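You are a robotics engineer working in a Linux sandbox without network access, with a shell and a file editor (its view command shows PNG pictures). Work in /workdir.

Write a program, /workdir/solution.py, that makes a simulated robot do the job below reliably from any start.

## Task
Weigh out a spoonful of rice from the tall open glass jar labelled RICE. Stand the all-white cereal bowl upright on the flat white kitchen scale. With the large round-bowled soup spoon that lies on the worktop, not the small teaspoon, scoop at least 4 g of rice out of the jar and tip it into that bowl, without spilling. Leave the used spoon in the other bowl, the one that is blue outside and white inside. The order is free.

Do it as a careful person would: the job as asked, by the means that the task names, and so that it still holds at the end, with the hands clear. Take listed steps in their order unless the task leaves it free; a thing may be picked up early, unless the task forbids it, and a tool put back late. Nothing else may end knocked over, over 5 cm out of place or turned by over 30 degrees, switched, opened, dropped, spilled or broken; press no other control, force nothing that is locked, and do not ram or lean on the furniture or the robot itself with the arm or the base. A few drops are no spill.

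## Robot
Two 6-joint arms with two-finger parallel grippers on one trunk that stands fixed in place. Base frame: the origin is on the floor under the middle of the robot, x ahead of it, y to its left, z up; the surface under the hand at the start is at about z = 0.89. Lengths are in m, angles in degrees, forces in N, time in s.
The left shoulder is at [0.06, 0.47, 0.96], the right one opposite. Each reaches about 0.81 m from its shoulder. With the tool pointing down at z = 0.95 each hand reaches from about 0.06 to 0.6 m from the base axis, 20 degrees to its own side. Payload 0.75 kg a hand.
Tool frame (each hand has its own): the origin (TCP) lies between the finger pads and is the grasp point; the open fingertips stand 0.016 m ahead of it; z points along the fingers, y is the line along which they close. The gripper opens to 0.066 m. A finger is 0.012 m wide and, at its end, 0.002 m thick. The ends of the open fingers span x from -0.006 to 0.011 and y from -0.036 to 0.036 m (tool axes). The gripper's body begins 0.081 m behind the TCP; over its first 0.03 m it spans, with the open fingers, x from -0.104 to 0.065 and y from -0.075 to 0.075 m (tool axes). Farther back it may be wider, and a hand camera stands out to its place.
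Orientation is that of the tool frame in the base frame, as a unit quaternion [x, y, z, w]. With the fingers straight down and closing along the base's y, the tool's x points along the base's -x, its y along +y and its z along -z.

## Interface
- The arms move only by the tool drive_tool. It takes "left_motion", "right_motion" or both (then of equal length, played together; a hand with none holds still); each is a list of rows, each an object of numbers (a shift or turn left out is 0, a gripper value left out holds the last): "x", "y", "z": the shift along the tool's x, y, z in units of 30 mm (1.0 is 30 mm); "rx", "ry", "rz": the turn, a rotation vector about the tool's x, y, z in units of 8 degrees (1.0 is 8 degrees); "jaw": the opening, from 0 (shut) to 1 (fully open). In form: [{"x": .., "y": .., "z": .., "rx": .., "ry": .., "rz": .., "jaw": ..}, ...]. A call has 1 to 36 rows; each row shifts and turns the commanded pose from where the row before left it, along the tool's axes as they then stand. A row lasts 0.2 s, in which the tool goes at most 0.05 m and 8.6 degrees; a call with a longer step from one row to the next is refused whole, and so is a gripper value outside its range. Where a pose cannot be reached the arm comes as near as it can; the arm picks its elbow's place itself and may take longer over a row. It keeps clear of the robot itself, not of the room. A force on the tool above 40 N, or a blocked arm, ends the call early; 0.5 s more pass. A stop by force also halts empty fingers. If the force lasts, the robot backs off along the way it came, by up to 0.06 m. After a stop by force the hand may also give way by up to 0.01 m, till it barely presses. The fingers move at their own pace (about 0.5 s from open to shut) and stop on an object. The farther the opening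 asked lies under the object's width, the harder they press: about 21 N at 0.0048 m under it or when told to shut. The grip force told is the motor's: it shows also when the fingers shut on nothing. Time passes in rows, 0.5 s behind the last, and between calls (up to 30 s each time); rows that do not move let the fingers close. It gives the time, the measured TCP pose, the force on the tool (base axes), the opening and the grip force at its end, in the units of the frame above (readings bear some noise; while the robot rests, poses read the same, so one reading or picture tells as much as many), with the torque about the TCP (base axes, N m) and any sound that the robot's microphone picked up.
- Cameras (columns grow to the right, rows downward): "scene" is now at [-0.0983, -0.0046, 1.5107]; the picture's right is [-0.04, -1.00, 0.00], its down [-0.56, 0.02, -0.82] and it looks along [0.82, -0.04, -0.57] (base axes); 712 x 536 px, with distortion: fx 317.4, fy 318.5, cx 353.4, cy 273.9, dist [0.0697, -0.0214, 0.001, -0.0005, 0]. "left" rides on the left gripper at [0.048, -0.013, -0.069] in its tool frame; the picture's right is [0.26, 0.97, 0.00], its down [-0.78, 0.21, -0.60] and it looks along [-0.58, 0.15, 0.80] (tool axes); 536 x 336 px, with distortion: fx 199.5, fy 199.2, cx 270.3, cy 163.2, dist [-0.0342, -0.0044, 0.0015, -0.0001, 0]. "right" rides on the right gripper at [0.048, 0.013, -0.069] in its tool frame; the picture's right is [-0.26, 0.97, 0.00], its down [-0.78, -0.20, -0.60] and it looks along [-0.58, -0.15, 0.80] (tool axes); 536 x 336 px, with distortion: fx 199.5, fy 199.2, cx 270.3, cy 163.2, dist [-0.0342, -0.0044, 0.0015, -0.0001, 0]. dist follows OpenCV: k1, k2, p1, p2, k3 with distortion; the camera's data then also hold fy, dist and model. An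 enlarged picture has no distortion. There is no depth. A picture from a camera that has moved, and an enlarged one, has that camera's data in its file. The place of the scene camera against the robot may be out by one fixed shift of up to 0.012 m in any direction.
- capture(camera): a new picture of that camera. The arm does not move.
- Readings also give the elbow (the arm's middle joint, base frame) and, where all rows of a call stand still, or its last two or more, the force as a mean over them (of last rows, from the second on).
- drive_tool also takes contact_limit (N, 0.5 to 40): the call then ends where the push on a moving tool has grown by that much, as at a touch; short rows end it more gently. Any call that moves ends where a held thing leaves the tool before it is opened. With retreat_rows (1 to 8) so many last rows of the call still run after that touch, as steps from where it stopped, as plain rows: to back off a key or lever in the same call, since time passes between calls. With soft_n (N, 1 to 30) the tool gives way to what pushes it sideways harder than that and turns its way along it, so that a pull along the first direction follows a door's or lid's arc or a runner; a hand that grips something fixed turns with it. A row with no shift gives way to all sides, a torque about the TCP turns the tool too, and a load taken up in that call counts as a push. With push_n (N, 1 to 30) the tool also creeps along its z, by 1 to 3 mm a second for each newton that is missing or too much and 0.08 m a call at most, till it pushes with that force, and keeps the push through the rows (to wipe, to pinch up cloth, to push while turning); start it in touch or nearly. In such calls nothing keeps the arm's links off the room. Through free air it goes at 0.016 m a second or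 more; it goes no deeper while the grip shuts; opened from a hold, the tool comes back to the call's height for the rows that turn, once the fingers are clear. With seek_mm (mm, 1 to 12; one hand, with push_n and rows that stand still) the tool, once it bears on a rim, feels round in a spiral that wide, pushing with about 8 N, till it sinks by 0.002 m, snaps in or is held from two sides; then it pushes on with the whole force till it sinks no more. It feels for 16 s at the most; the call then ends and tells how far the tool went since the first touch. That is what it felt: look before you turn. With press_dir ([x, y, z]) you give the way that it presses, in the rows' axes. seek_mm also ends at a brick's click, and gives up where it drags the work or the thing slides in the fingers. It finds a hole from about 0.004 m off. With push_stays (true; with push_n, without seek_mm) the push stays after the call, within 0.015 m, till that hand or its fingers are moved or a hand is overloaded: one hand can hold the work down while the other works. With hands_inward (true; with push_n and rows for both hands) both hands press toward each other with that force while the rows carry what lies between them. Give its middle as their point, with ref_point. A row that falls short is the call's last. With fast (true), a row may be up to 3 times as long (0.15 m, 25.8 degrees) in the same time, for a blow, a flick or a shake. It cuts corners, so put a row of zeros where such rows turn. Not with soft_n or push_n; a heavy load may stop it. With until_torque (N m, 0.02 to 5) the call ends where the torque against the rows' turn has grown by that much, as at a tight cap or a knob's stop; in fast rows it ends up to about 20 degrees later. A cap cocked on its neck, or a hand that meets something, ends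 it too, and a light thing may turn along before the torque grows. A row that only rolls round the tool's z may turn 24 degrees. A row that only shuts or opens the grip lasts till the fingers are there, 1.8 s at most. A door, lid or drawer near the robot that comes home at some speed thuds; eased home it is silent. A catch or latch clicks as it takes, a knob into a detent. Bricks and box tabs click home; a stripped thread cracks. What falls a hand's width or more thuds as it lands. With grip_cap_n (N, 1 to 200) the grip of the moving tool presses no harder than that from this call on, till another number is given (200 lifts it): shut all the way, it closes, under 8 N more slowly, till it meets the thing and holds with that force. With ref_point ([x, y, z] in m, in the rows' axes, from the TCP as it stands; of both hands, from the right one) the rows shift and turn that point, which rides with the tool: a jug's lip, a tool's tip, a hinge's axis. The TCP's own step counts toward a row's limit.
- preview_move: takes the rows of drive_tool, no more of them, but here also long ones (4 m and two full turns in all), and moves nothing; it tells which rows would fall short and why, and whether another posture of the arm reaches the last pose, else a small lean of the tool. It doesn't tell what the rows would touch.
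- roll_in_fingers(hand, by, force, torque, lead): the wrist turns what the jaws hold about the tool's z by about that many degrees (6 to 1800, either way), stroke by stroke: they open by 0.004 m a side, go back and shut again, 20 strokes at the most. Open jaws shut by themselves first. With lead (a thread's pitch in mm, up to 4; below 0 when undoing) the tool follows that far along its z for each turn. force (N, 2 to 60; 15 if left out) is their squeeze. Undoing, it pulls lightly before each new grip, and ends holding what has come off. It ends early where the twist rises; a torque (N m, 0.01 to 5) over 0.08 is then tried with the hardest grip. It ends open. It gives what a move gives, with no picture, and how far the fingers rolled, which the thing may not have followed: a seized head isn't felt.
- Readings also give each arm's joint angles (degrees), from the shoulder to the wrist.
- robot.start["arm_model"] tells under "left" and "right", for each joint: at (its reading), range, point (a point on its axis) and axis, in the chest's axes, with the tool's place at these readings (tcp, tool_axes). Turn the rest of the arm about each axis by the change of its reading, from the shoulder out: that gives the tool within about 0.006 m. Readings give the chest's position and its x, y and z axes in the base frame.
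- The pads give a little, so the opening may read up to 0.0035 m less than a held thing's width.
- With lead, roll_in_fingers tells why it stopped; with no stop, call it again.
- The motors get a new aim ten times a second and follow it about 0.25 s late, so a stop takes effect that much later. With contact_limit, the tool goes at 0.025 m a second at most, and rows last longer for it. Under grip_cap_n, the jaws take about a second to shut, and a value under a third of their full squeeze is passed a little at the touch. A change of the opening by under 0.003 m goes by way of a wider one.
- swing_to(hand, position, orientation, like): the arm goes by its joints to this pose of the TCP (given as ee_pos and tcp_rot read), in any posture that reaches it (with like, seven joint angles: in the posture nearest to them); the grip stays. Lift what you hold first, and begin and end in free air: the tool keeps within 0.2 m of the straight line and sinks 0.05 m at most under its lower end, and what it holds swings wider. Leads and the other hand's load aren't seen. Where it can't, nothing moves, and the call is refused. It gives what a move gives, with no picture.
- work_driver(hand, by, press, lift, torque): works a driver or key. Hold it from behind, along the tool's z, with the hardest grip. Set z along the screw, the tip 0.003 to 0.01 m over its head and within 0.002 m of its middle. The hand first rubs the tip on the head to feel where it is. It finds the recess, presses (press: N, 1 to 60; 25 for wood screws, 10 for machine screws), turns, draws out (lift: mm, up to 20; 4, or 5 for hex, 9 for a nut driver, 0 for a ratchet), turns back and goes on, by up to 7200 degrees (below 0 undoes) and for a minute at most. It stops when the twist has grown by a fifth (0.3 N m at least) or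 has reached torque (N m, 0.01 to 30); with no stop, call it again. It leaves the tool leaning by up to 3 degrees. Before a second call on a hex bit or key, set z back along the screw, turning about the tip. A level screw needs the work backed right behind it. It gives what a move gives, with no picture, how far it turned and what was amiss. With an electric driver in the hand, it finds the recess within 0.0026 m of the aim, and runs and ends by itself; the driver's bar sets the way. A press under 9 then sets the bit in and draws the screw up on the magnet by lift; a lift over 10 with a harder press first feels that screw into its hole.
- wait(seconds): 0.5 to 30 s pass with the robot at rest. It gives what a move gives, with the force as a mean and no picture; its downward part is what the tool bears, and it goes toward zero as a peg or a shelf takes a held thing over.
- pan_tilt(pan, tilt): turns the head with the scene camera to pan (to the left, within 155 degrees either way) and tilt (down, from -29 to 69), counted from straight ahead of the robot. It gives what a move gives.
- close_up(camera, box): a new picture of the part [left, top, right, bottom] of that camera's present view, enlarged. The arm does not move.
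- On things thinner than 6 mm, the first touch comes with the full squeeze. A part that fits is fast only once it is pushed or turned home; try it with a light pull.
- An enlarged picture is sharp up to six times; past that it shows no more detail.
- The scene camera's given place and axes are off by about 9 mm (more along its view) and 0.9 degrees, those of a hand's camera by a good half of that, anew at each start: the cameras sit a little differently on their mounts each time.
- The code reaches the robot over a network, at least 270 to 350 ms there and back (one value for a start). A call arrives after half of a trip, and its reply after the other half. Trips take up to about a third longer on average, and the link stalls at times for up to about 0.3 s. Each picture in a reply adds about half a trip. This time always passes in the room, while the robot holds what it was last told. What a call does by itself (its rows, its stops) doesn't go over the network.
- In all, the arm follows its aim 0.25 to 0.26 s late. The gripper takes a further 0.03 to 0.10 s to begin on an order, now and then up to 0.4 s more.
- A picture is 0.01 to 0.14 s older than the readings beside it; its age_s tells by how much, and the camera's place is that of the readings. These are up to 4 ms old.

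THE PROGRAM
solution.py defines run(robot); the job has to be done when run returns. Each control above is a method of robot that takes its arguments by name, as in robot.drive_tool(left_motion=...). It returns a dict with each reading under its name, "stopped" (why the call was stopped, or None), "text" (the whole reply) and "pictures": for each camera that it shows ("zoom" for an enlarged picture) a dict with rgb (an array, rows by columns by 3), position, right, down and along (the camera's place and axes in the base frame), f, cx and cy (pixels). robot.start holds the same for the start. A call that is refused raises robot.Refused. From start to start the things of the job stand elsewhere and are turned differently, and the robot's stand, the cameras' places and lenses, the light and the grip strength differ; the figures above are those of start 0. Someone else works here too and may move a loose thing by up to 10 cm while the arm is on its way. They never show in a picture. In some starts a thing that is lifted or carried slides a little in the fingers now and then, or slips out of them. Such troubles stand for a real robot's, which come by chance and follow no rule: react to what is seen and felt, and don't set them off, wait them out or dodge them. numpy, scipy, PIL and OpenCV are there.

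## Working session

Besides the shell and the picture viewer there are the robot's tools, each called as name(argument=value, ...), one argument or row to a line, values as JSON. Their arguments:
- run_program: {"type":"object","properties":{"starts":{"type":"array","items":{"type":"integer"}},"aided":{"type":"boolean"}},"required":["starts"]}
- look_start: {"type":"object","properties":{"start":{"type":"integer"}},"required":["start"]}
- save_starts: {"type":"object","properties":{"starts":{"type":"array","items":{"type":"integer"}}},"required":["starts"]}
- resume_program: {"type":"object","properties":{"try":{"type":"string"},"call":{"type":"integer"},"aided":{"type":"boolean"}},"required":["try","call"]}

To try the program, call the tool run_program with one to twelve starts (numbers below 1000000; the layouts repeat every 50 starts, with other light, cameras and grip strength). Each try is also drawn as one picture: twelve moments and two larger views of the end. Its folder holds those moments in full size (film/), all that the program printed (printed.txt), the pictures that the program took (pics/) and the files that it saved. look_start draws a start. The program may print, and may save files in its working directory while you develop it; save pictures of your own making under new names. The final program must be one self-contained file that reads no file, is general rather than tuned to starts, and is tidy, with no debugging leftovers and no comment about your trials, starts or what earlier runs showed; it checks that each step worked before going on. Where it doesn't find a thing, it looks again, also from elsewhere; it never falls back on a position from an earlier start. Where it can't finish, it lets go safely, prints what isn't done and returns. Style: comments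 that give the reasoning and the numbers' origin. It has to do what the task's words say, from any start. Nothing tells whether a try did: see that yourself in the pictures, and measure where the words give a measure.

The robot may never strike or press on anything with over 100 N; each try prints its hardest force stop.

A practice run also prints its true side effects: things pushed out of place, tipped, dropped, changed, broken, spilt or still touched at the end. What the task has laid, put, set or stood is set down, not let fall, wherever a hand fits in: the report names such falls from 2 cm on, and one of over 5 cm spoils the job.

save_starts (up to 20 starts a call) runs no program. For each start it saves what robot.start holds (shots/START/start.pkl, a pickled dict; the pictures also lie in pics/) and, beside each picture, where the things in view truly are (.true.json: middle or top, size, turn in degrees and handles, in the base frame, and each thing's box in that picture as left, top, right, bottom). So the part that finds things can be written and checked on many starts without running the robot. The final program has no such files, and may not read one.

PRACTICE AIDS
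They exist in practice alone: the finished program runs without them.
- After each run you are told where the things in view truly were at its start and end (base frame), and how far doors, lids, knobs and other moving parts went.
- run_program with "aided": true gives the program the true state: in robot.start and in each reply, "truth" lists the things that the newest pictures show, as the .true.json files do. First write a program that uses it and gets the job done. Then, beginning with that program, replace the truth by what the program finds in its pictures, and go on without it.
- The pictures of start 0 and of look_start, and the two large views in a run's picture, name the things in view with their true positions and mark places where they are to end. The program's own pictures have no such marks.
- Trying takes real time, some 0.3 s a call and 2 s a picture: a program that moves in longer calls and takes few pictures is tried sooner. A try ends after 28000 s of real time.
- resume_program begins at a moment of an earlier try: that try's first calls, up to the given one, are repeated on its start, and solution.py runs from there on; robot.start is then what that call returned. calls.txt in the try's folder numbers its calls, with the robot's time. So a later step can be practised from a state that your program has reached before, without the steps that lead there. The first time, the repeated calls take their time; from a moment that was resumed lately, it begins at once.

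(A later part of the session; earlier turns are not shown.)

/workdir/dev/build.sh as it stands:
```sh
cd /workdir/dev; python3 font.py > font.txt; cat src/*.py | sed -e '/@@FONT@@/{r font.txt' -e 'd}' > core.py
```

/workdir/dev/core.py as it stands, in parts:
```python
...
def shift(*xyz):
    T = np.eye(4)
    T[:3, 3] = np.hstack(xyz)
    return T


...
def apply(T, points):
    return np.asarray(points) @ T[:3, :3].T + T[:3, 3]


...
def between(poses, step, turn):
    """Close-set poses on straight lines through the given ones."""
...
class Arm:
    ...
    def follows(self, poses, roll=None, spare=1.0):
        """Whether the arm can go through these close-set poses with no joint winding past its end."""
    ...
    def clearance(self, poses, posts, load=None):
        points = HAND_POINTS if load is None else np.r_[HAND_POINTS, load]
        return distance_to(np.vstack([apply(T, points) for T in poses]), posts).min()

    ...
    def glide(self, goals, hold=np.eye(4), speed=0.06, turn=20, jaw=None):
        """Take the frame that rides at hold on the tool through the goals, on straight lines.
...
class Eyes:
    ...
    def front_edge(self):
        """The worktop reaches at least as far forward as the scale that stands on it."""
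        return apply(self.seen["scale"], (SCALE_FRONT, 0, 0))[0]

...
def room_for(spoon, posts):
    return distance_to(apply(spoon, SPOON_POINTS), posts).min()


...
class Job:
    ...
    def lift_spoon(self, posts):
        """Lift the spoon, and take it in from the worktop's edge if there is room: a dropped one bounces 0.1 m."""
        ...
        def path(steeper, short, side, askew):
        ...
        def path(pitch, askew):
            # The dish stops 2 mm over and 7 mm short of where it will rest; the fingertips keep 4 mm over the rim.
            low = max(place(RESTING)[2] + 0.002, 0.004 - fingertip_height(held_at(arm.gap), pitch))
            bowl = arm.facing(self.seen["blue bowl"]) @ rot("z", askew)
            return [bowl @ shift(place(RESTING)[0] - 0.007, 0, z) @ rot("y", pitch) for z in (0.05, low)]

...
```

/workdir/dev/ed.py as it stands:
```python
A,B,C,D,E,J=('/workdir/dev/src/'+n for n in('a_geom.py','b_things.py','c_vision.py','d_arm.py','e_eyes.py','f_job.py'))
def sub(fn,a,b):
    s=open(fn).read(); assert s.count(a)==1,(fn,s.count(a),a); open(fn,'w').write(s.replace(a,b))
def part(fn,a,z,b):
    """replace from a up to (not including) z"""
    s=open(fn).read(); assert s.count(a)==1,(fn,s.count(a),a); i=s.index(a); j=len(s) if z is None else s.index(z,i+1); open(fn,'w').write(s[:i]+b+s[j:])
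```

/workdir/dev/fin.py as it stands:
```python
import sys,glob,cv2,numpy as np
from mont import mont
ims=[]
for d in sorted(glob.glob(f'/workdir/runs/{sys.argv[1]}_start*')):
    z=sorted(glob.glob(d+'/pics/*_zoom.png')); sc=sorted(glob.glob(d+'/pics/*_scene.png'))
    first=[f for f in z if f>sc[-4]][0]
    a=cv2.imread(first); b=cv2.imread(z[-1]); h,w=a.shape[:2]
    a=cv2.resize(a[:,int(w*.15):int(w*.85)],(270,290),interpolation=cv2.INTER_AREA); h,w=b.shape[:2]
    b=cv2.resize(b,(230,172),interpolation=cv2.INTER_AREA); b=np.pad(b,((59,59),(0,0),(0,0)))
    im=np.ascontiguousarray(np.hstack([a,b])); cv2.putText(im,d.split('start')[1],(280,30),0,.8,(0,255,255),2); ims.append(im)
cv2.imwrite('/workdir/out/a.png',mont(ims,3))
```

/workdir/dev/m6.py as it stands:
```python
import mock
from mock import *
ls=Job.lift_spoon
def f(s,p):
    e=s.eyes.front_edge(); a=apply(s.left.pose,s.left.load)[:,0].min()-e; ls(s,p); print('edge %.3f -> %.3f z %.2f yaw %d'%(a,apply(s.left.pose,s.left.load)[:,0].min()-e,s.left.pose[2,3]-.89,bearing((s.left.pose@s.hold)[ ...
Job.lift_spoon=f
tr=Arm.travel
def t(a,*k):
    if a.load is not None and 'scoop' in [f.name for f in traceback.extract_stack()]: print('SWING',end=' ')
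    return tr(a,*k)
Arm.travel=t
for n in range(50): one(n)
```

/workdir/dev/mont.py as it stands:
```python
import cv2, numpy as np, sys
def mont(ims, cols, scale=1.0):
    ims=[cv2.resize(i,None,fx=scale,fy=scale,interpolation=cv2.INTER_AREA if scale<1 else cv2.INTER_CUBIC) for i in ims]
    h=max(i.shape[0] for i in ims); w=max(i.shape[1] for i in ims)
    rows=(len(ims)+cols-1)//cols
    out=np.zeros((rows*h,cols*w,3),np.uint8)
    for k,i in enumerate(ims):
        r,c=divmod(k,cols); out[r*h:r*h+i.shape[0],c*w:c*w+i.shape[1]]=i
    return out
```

View /workdir/out/a.png

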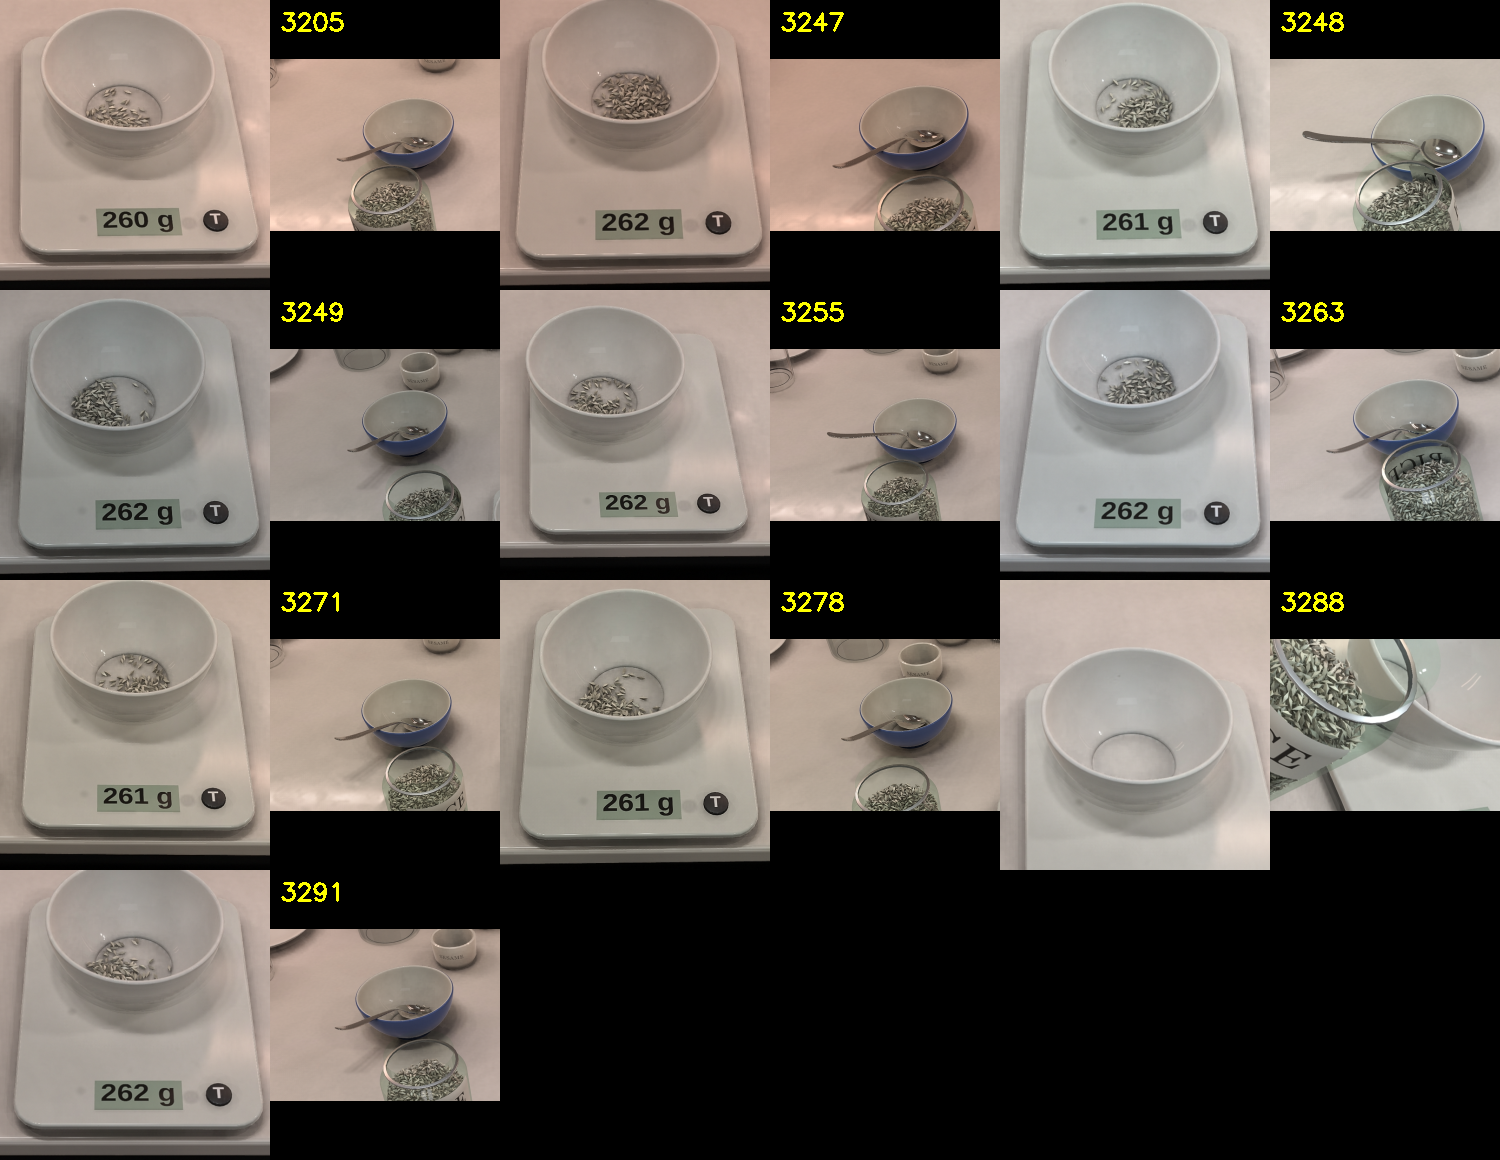

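```bash
cd /workdir/dev; cat > /tmp/e9.py <<'EOF'
import sys; sys.path.insert(0,'/workdir/dev')
from ed import *
part(J,"    def lift_spoon(self, posts):","    def put_spoon_down",'''    def lift_spoon(self, posts):
        """Lift the spoon, and take it in from the edge as far as the worktop is bare: a dropped one bounces 0.1 m."""
        arm, way = self.left, [shift(0, 0, 0.06) @ self.pinch]
        short = self.eyes.front_edge() + 0.12 - apply(self.pinch, arm.load)[:, 0].min()
        for inward, higher in product(np.arange(short, 0.015, -0.02), (0.02, 0.05)):
            tools = between([way[0], shift(inward, 0, higher) @ way[0]], 0.02, 10)
            if (room_for(shift(inward, 0, 0) @ self.pinch @ self.hold, posts) > 0 and arm.follows(tools, arm.joints[3])
                    and arm.clearance(tools[1:], posts, arm.load) > 0.025):
                way = tools
                break
        arm.glide(way, speed=0.04)

''')
EOF
python3 /tmp/e9.py && sh build.sh; python3 lint.py; python3 m6.py > /tmp/a.txt; grep -c ' ok ' /tmp/a.txt; sed 's/pinches.*minc/minc/; s/cpu.*//' /tmp/a.txt | awk '$4<0.11'; rm -rf src_v59; cp -r src src_v59; cp core.py ../solution.py
```

```text
long []
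unused in display_shape {'eye'}
attr never read set()
blank runs [] trailing 0
[]
50
edge 0.051 -> 0.085 z 0.13 yaw -4 | 23 ok minc 0.029 roll/row 7 minp 17 
edge 0.085 -> 0.087 z 0.09 yaw -150 | SWING 24 ok minc 0.031 roll/row 4 minp 46 
edge 0.025 -> 0.084 z 0.13 yaw -5 | 32 ok minc 0.034 roll/row 3 minp 34 
edge 0.077 -> 0.079 z 0.09 yaw -143 | SWING 35 ok minc 0.048 roll/row 3 minp 47 
edge 0.094 -> 0.098 z 0.09 yaw -176 | SWING 48 ok minc 0.036 roll/row 5 minp 45 
```

run_program(
  starts=[3313,3314,3317,3320,3323,3327,3329,3332,3333,3338,3339,3346],
)

```text
start 3313: the program ran to its end; ended at 226 s after 135 calls; force stops 0; side effects: none; picture: runs/059_start3313/film.png
truly, at the start (base frame, m): cereal bowl middle [0.481, -0.244, 0.921], turned -122.0 degrees; kitchen scale pan top [0.378, 0.03, 0.908], turned -90.0 degrees; soup spoon middle [0.391, 0.374, 0.899], turned 2.0 degrees; rice jar middle [0.396, 0.229, 0.969], turned 125.0 degrees; cereal bowl middle [0.588, 0.313, 0.921], turned -161.0 degrees; kitchen scale middle [0.36, 0.03, 0.899], turned -90.0 degrees; kitchen scale tare button middle [0.274, -0.025, 0.909], slid to -0.0 (shut 0.0, open 0.002); over-door hook middle [0.277, -0.728, 0.826], turned -90.0 degrees; tea towel loop middle [0.272, -0.728, 0.797], turned -90.0 degrees
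truly, at the end (base frame, m): cereal bowl middle [0.385, 0.034, 0.939], turned -97.0 degrees; kitchen scale pan top [0.378, 0.03, 0.908], turned -90.0 degrees; soup spoon middle [0.546, 0.341, 0.945], turned -33.0 degrees; rice jar middle [0.396, 0.229, 0.969], turned 125.0 degrees; cereal bowl middle [0.588, 0.313, 0.921], turned -161.0 degrees; over-door hook middle [0.277, -0.728, 0.826], turned -90.0 degrees; tea towel loop middle [0.272, -0.728, 0.797], turned -90.0 degrees; mug middle [0.61, 0.652, 0.937], turned -90.0 degrees
truly, parts that move: kitchen scale tare button slides from 0 (shut) to 2 (open) mm: -0 at the start, -0 to -0 on the way, -0 at the end; cutlery drawer slides from 0 (shut) to 420 (open) mm: 0 at the start, 0 to 0 on the way, 0 at the end; cloth drawer slides from 0 (shut) to 420 (open) mm: 0 at the start, 0 to 0 on the way, 0 at the end
Looking again: the white bowl isn't where it was seen.

start 3314: the program ran to its end; ended at 237 s after 128 calls; force stops 0; side effects: none; picture: runs/059_start3314/film.png
truly, at the start (base frame, m): cereal bowl middle [0.389, -0.418, 0.921], turned 90.0 degrees; kitchen scale pan top [0.378, -0.07, 0.908], turned -90.0 degrees; soup spoon middle [0.357, 0.308, 0.899], turned -38.0 degrees; rice jar middle [0.36, 0.092, 0.969], turned 134.0 degrees; cereal bowl middle [0.594, 0.187, 0.921], turned 75.0 degrees; kitchen scale tare button middle [0.274, -0.125, 0.909], slid to -0.0 (shut 0.0, open 0.002); kitchen scale middle [0.36, -0.07, 0.899], turned -90.0 degrees; mug middle [0.61, 0.552, 0.937], turned -90.0 degrees
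truly, at the end (base frame, m): cereal bowl middle [0.364, -0.056, 0.939], turned 134.0 degrees; kitchen scale pan top [0.378, -0.07, 0.908], turned -90.0 degrees; soup spoon middle [0.55, 0.207, 0.944], turned -26.0 degrees; rice jar middle [0.36, 0.092, 0.969], turned 134.0 degrees; cereal bowl middle [0.594, 0.187, 0.921], turned 75.0 degrees; teaspoon middle [0.52, 0.8, 0.897], turned -90.0 degrees; over-door hook middle [0.277, -0.828, 0.826], turned -90.0 degrees; mug middle [0.61, 0.552, 0.937], turned -90.0 degrees
truly, parts that move: kitchen scale tare button slides from 0 (shut) to 2 (open) mm: -0 at the start, -0 to -0 on the way, -0 at the end; cutlery drawer slides from 0 (shut) to 420 (open) mm: 0 at the start, 0 to 0 on the way, 0 at the end; cloth drawer slides from 0 (shut) to 420 (open) mm: 0 at the start, 0 to 0 on the way, 0 at the end

start 3317: the program ran to its end; ended at 279 s after 179 calls; force stops 0; side effects: none; picture: runs/059_start3317/film.png
truly, at the start (base frame, m): cereal bowl middle [0.42, -0.208, 0.921], turned 37.0 degrees; kitchen scale pan top [0.378, -0.02, 0.908], turned -90.0 degrees; soup spoon middle [0.367, 0.361, 0.899], turned -19.0 degrees; rice jar middle [0.316, 0.176, 0.969], turned -57.0 degrees; cereal bowl middle [0.575, 0.231, 0.921], turned 107.0 degrees; kitchen scale tare button middle [0.274, -0.075, 0.909], slid to -0.0 (shut 0.0, open 0.002); kitchen scale middle [0.36, -0.02, 0.899], turned -90.0 degrees
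truly, at the end (base frame, m): cereal bowl middle [0.386, -0.028, 0.939], turned 43.0 degrees; kitchen scale pan top [0.378, -0.02, 0.908], turned -90.0 degrees; soup spoon middle [0.528, 0.25, 0.945], turned -22.0 degrees; rice jar middle [0.316, 0.176, 0.969], turned -57.0 degrees; cereal bowl middle [0.575, 0.231, 0.921], turned 107.0 degrees; over-door hook middle [0.277, -0.778, 0.826], turned -90.0 degrees; tea towel loop middle [0.272, -0.778, 0.797], turned -90.0 degrees; mug middle [0.61, 0.602, 0.937], turned -90.0 degrees
truly, parts that move: kitchen scale tare button slides from 0 (shut) to 2 (open) mm: -0 at the start, -0 to -0 on the way, -0 at the end; cutlery drawer slides from 0 (shut) to 420 (open) mm: 0 at the start, 0 to 0 on the way, 0 at the end; cloth drawer slides from 0 (shut) to 420 (open) mm: 0 at the start, 0 to 0 on the way, 0 at the end
Looking again: the white bowl isn't where it was seen.
Looking again: the white bowl is no longer where it was.
Looking again: the spoon isn't where it was seen.

start 3320: the program ran to its end; ended at 196 s after 108 calls; force stops 0; side effects: none; picture: runs/059_start3320/film.png
truly, at the start (base frame, m): cereal bowl middle [0.484, -0.355, 0.921], turned -4.0 degrees; kitchen scale pan top [0.378, -0.02, 0.908], turned -90.0 degrees; soup spoon middle [0.363, 0.337, 0.899], turned 7.0 degrees; rice jar middle [0.356, 0.177, 0.969], turned 38.0 degrees; cereal bowl middle [0.572, 0.221, 0.921], turned -61.0 degrees; kitchen scale tare button middle [0.274, -0.075, 0.909], slid to -0.0 (shut 0.0, open 0.002); kitchen scale middle [0.36, -0.02, 0.899], turned -90.0 degrees
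truly, at the end (base frame, m): cereal bowl middle [0.372, -0.017, 0.939], turned 37.0 degrees; kitchen scale pan top [0.378, -0.02, 0.908], turned -90.0 degrees; soup spoon middle [0.525, 0.242, 0.945], turned -25.0 degrees; rice jar middle [0.356, 0.177, 0.969], turned 38.0 degrees; cereal bowl middle [0.572, 0.221, 0.921], turned -61.0 degrees; over-door hook middle [0.277, -0.778, 0.826], turned -90.0 degrees; mug middle [0.61, 0.602, 0.937], turned -90.0 degrees; tea towel loop middle [0.272, -0.778, 0.797], turned -90.0 degrees; teaspoon middle [0.52, 0.85, 0.897], turned -90.0 degrees
truly, parts that move: kitchen scale tare button slides from 0 (shut) to 2 (open) mm: -0 at the start, -0 to -0 on the way, -0 at the end; cutlery drawer slides from 0 (shut) to 420 (open) mm: 0 at the start, 0 to 0 on the way, 0 at the end; cloth drawer slides from 0 (shut) to 420 (open) mm: 0 at the start, 0 to 0 on the way, 0 at the end

start 3323: the program ran to its end; ended at 297 s after 171 calls; force stops 0; side effects: none; picture: runs/059_start3323/film.png
truly, at the start (base frame, m): cereal bowl middle [0.609, -0.334, 0.921], turned -92.0 degrees; kitchen scale pan top [0.478, -0.02, 0.908], turned -90.0 degrees; soup spoon middle [0.487, 0.31, 0.899], turned -5.0 degrees; rice jar middle [0.484, 0.201, 0.969], turned -92.0 degrees; cereal bowl middle [0.683, 0.26, 0.921], turned 123.0 degrees; kitchen scale tare button middle [0.374, -0.075, 0.909], slid to -0.0 (shut 0.0, open 0.002); kitchen scale middle [0.46, -0.02, 0.899], turned -90.0 degrees
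truly, at the end (base frame, m): cereal bowl middle [0.491, -0.012, 0.939], turned -64.0 degrees; kitchen scale pan top [0.478, -0.02, 0.908], turned -90.0 degrees; soup spoon middle [0.639, 0.291, 0.946], turned -36.0 degrees; rice jar middle [0.484, 0.201, 0.969], turned -92.0 degrees; cereal bowl middle [0.683, 0.26, 0.921], turned 123.0 degrees; over-door hook middle [0.377, -0.778, 0.826], turned -90.0 degrees
truly, parts that move: kitchen scale tare button slides from 0 (shut) to 2 (open) mm: -0 at the start, -0 to -0 on the way, -0 at the end; cutlery drawer slides from 0 (shut) to 420 (open) mm: 0 at the start, 0 to 0 on the way, 0 at the end; cloth drawer slides from 0 (shut) to 420 (open) mm: 0 at the start, 0 to 0 on the way, 0 at the end
Looking again: the spoon isn't where it was seen.

start 3327: the program ran to its end; ended at 218 s after 131 calls; force stops 0; side effects: none; picture: runs/059_start3327/film.png
truly, at the start (base frame, m): cereal bowl middle [0.391, -0.382, 0.921], turned -118.0 degrees; kitchen scale pan top [0.378, -0.02, 0.908], turned -90.0 degrees; soup spoon middle [0.343, 0.32, 0.899], turned -35.0 degrees; rice jar middle [0.345, 0.165, 0.969], turned 27.0 degrees; cereal bowl middle [0.582, 0.239, 0.921], turned 166.0 degrees; kitchen scale tare button middle [0.274, -0.075, 0.909], slid to -0.0 (shut 0.0, open 0.002); kitchen scale middle [0.36, -0.02, 0.899], turned -90.0 degrees
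truly, at the end (base frame, m): cereal bowl middle [0.383, -0.019, 0.939], turned -95.0 degrees; kitchen scale pan top [0.378, -0.02, 0.908], turned -90.0 degrees; soup spoon middle [0.533, 0.259, 0.946], turned -23.0 degrees; rice jar middle [0.345, 0.165, 0.969], turned 27.0 degrees; cereal bowl middle [0.582, 0.239, 0.921], turned 166.0 degrees; over-door hook middle [0.277, -0.778, 0.826], turned -90.0 degrees; mug middle [0.61, 0.602, 0.937], turned -90.0 degrees; tea towel loop middle [0.272, -0.778, 0.797], turned -90.0 degrees; teaspoon middle [0.52, 0.85, 0.897], turned -90.0 degrees
truly, parts that move: kitchen scale tare button slides from 0 (shut) to 2 (open) mm: -0 at the start, -0 to -0 on the way, -0 at the end; cutlery drawer slides from 0 (shut) to 420 (open) mm: 0 at the start, 0 to 0 on the way, 0 at the end
Looking again: the white bowl is no longer where it was.

start 3329: the program ran to its end; ended at 186 s after 111 calls; force stops 0; side effects: none; picture: runs/059_start3329/film.png
truly, at the start (base frame, m): cereal bowl middle [0.409, -0.222, 0.921], turned 149.0 degrees; kitchen scale pan top [0.378, -0.02, 0.908], turned -90.0 degrees; soup spoon middle [0.394, 0.315, 0.899], turned -3.0 degrees; rice jar middle [0.388, 0.174, 0.969], turned 177.0 degrees; cereal bowl middle [0.605, 0.255, 0.921], turned 100.0 degrees; kitchen scale tare button middle [0.274, -0.075, 0.909], slid to -0.0 (shut 0.0, open 0.002); kitchen scale middle [0.36, -0.02, 0.899], turned -90.0 degrees
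truly, at the end (base frame, m): cereal bowl middle [0.383, -0.015, 0.939], turned 167.0 degrees; kitchen scale pan top [0.378, -0.02, 0.908], turned -90.0 degrees; soup spoon middle [0.563, 0.277, 0.944], turned -28.0 degrees; rice jar middle [0.388, 0.174, 0.969], turned 177.0 degrees; cereal bowl middle [0.605, 0.255, 0.921], turned 100.0 degrees; over-door hook middle [0.277, -0.778, 0.826], turned -90.0 degrees; mug middle [0.61, 0.602, 0.937], turned -90.0 degrees; tea towel loop middle [0.272, -0.778, 0.797], turned -90.0 degrees; teaspoon middle [0.52, 0.85, 0.897], turned -90.0 degrees
truly, parts that move: kitchen scale tare button slides from 0 (shut) to 2 (open) mm: -0 at the start, -0 to -0 on the way, -0 at the end; cutlery drawer slides from 0 (shut) to 420 (open) mm: 0 at the start, 0 to 0 on the way, 0 at the end; cloth drawer slides from 0 (shut) to 420 (open) mm: 0 at the start, 0 to 0 on the way, 0 at the end

start 3332: the program ran to its end; ended at 285 s after 181 calls; force stops 0; side effects: none; picture: runs/059_start3332/film.png
truly, at the start (base frame, m): cereal bowl middle [0.54, -0.287, 0.921], turned 144.0 degrees; kitchen scale pan top [0.378, -0.07, 0.908], turned -90.0 degrees; soup spoon middle [0.361, 0.25, 0.899], turned -7.0 degrees; rice jar middle [0.355, 0.096, 0.969], turned 22.0 degrees; cereal bowl middle [0.559, 0.207, 0.921], turned 179.0 degrees; kitchen scale tare button middle [0.274, -0.125, 0.909], slid to -0.0 (shut 0.0, open 0.002); kitchen scale middle [0.36, -0.07, 0.899], turned -90.0 degrees; wooden spatula middle [0.745, -0.195, 1.285], turned -38.0 degrees
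truly, at the end (base frame, m): cereal bowl middle [0.385, -0.069, 0.939], turned -179.0 degrees; kitchen scale pan top [0.378, -0.07, 0.908], turned -90.0 degrees; soup spoon middle [0.514, 0.226, 0.944], turned -26.0 degrees; rice jar middle [0.355, 0.096, 0.969], turned 22.0 degrees; cereal bowl middle [0.559, 0.207, 0.921], turned 178.0 degrees; teaspoon middle [0.52, 0.8, 0.897], turned -90.0 degrees; mug middle [0.61, 0.552, 0.937], turned -90.0 degrees
truly, parts that move: kitchen scale tare button slides from 0 (shut) to 2 (open) mm: -0 at the start, -0 to -0 on the way, -0 at the end; sesame mill head turns from 0 (shut) to 360 (open) degrees: -0 at the start, -0 to -0 on the way, -0 at the end; cutlery drawer slides from 0 (shut) to 420 (open) mm: 0 at the start, 0 to 0 on the way, 0 at the end
Looking again: the white bowl isn't where it was seen.
Looking again: the white bowl is no longer where it was.
Looking again: the spoon isn't where it was seen.

start 3333: the program ran to its end; ended at 237 s after 146 calls; force stops 0; side effects: none; picture: runs/059_start3333/film.png
truly, at the start (base frame, m): cereal bowl middle [0.414, -0.451, 0.921], turned 126.0 degrees; kitchen scale pan top [0.378, -0.07, 0.908], turned -90.0 degrees; soup spoon middle [0.373, 0.252, 0.899], turned -9.0 degrees; rice jar middle [0.342, 0.086, 0.969], turned -180.0 degrees; cereal bowl middle [0.557, 0.156, 0.921], turned 174.0 degrees; kitchen scale tare button middle [0.274, -0.125, 0.909], slid to -0.0 (shut 0.0, open 0.002); kitchen scale middle [0.36, -0.07, 0.899], turned -90.0 degrees; mug middle [0.61, 0.552, 0.937], turned -90.0 degrees
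truly, at the end (base frame, m): cereal bowl middle [0.374, -0.066, 0.939], turned 166.0 degrees; kitchen scale pan top [0.378, -0.07, 0.908], turned -90.0 degrees; soup spoon middle [0.518, 0.184, 0.944], turned -36.0 degrees; rice jar middle [0.342, 0.086, 0.969], turned -180.0 degrees; cereal bowl middle [0.557, 0.156, 0.921], turned 174.0 degrees; teaspoon middle [0.52, 0.8, 0.897], turned -90.0 degrees; over-door hook middle [0.277, -0.828, 0.826], turned -90.0 degrees; mug middle [0.61, 0.552, 0.937], turned -90.0 degrees
truly, parts that move: kitchen scale tare button slides from 0 (shut) to 2 (open) mm: -0 at the start, -0 to -0 on the way, -0 at the end; cutlery drawer slides from 0 (shut) to 420 (open) mm: 0 at the start, 0 to 0 on the way, 0 at the end
Looking again: the spoon is no longer where it was.

start 3338: the program ran to its end; ended at 213 s after 130 calls; force stops 0; side effects: none; picture: runs/059_start3338/film.png
truly, at the start (base frame, m): cereal bowl middle [0.429, -0.384, 0.921], turned 47.0 degrees; kitchen scale pan top [0.428, -0.07, 0.908], turned -90.0 degrees; soup spoon middle [0.405, 0.266, 0.899], turned -2.0 degrees; rice jar middle [0.4, 0.101, 0.969], turned -153.0 degrees; cereal bowl middle [0.598, 0.133, 0.921], turned 166.0 degrees; kitchen scale tare button middle [0.324, -0.125, 0.909], slid to -0.0 (shut 0.0, open 0.002); kitchen scale middle [0.41, -0.07, 0.899], turned -90.0 degrees
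truly, at the end (base frame, m): cereal bowl middle [0.423, -0.067, 0.939], turned 84.0 degrees; kitchen scale pan top [0.428, -0.07, 0.908], turned -90.0 degrees; soup spoon middle [0.558, 0.167, 0.946], turned -40.0 degrees; rice jar middle [0.4, 0.101, 0.969], turned -154.0 degrees; cereal bowl middle [0.598, 0.133, 0.921], turned 166.0 degrees; over-door hook middle [0.327, -0.828, 0.826], turned -90.0 degrees
truly, parts that move: kitchen scale tare button slides from 0 (shut) to 2 (open) mm: -0 at the start, -0 to -0 on the way, -0 at the end; cutlery drawer slides from 0 (shut) to 420 (open) mm: 0 at the start, 0 to 0 on the way, 0 at the end; cloth drawer slides from 0 (shut) to 420 (open) mm: 0 at the start, 0 to 0 on the way, 0 at the end
Looking again: the white bowl is no longer where it was.

start 3339: the program ran to its end; ended at 274 s after 152 calls; force stops 0; side effects: none; picture: runs/059_start3339/film.png
truly, at the start (base frame, m): cereal bowl middle [0.475, -0.244, 0.921], turned 25.0 degrees; kitchen scale pan top [0.428, 0.03, 0.908], turned -90.0 degrees; soup spoon middle [0.403, 0.398, 0.899], turned 14.0 degrees; rice jar middle [0.37, 0.264, 0.969], turned 163.0 degrees; cereal bowl middle [0.614, 0.303, 0.921], turned -84.0 degrees; kitchen scale middle [0.41, 0.03, 0.899], turned -90.0 degrees; kitchen scale tare button middle [0.324, -0.025, 0.909], slid to -0.0 (shut 0.0, open 0.002); over-door hook middle [0.327, -0.728, 0.826], turned -90.0 degrees; tea towel loop middle [0.322, -0.728, 0.797], turned -90.0 degrees
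truly, at the end (base frame, m): cereal bowl middle [0.44, 0.033, 0.939], turned 49.0 degrees; soup spoon middle [0.562, 0.319, 0.946], turned -19.0 degrees; rice jar middle [0.37, 0.264, 0.969], turned 163.0 degrees; cereal bowl middle [0.614, 0.303, 0.921], turned -84.0 degrees; over-door hook middle [0.327, -0.728, 0.826], turned -90.0 degrees; tea towel loop middle [0.322, -0.728, 0.797], turned -90.0 degrees
truly, parts that move: kitchen scale tare button slides from 0 (shut) to 2 (open) mm: -0 at the start, -0 to -0 on the way, -0 at the end; cutlery drawer slides from 0 (shut) to 420 (open) mm: 0 at the start, 0 to 0 on the way, 0 at the end; cloth drawer slides from 0 (shut) to 420 (open) mm: 0 at the start, 0 to 0 on the way, 0 at the end

start 3346: the program ran to its end; ended at 502 s after 306 calls; force stops 0; side effects: none; picture: runs/059_start3346/film.png
truly, at the start (base frame, m): cereal bowl middle [0.47, -0.279, 0.921], turned -166.0 degrees; kitchen scale pan top [0.378, -0.02, 0.908], turned -90.0 degrees; soup spoon middle [0.38, 0.334, 0.899], turned 25.0 degrees; rice jar middle [0.365, 0.137, 0.969], turned 71.0 degrees; cereal bowl middle [0.603, 0.245, 0.921], turned -114.0 degrees; kitchen scale tare button middle [0.274, -0.075, 0.909], slid to -0.0 (shut 0.0, open 0.002); kitchen scale middle [0.36, -0.02, 0.899], turned -90.0 degrees
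truly, at the end (base frame, m): cereal bowl middle [0.379, -0.009, 0.939], turned -134.0 degrees; kitchen scale pan top [0.378, -0.02, 0.908], turned -90.0 degrees; soup spoon middle [0.559, 0.271, 0.945], turned -26.0 degrees; rice jar middle [0.365, 0.137, 0.969], turned 71.0 degrees; cereal bowl middle [0.603, 0.245, 0.921], turned -114.0 degrees; over-door hook middle [0.277, -0.778, 0.826], turned -90.0 degrees; mug middle [0.61, 0.602, 0.937], turned -90.0 degrees; tea towel loop middle [0.272, -0.778, 0.797], turned -90.0 degrees; teaspoon middle [0.52, 0.85, 0.897], turned -90.0 degrees
truly, parts that move: kitchen scale tare button slides from 0 (shut) to 2 (open) mm: -0 at the start, -0 to -0 on the way, -0 at the end; cutlery drawer slides from 0 (shut) to 420 (open) mm: 0 at the start, 0 to 0 on the way, 0 at the end; cloth drawer slides from 0 (shut) to 420 (open) mm: 0 at the start, 0 to 0 on the way, 0 at the end
Looking again: the spoon is no longer where it was.
Looking again: the left hand lost its hold.
Looking again: the spoon lies askew in the fingers.
```

```bash
cd /workdir; cmp dev/core.py solution.py && echo same; wc solution.py; cd dev; python3 fin.py 059
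```

```text
same
 1504  9463 75699 solution.py
```

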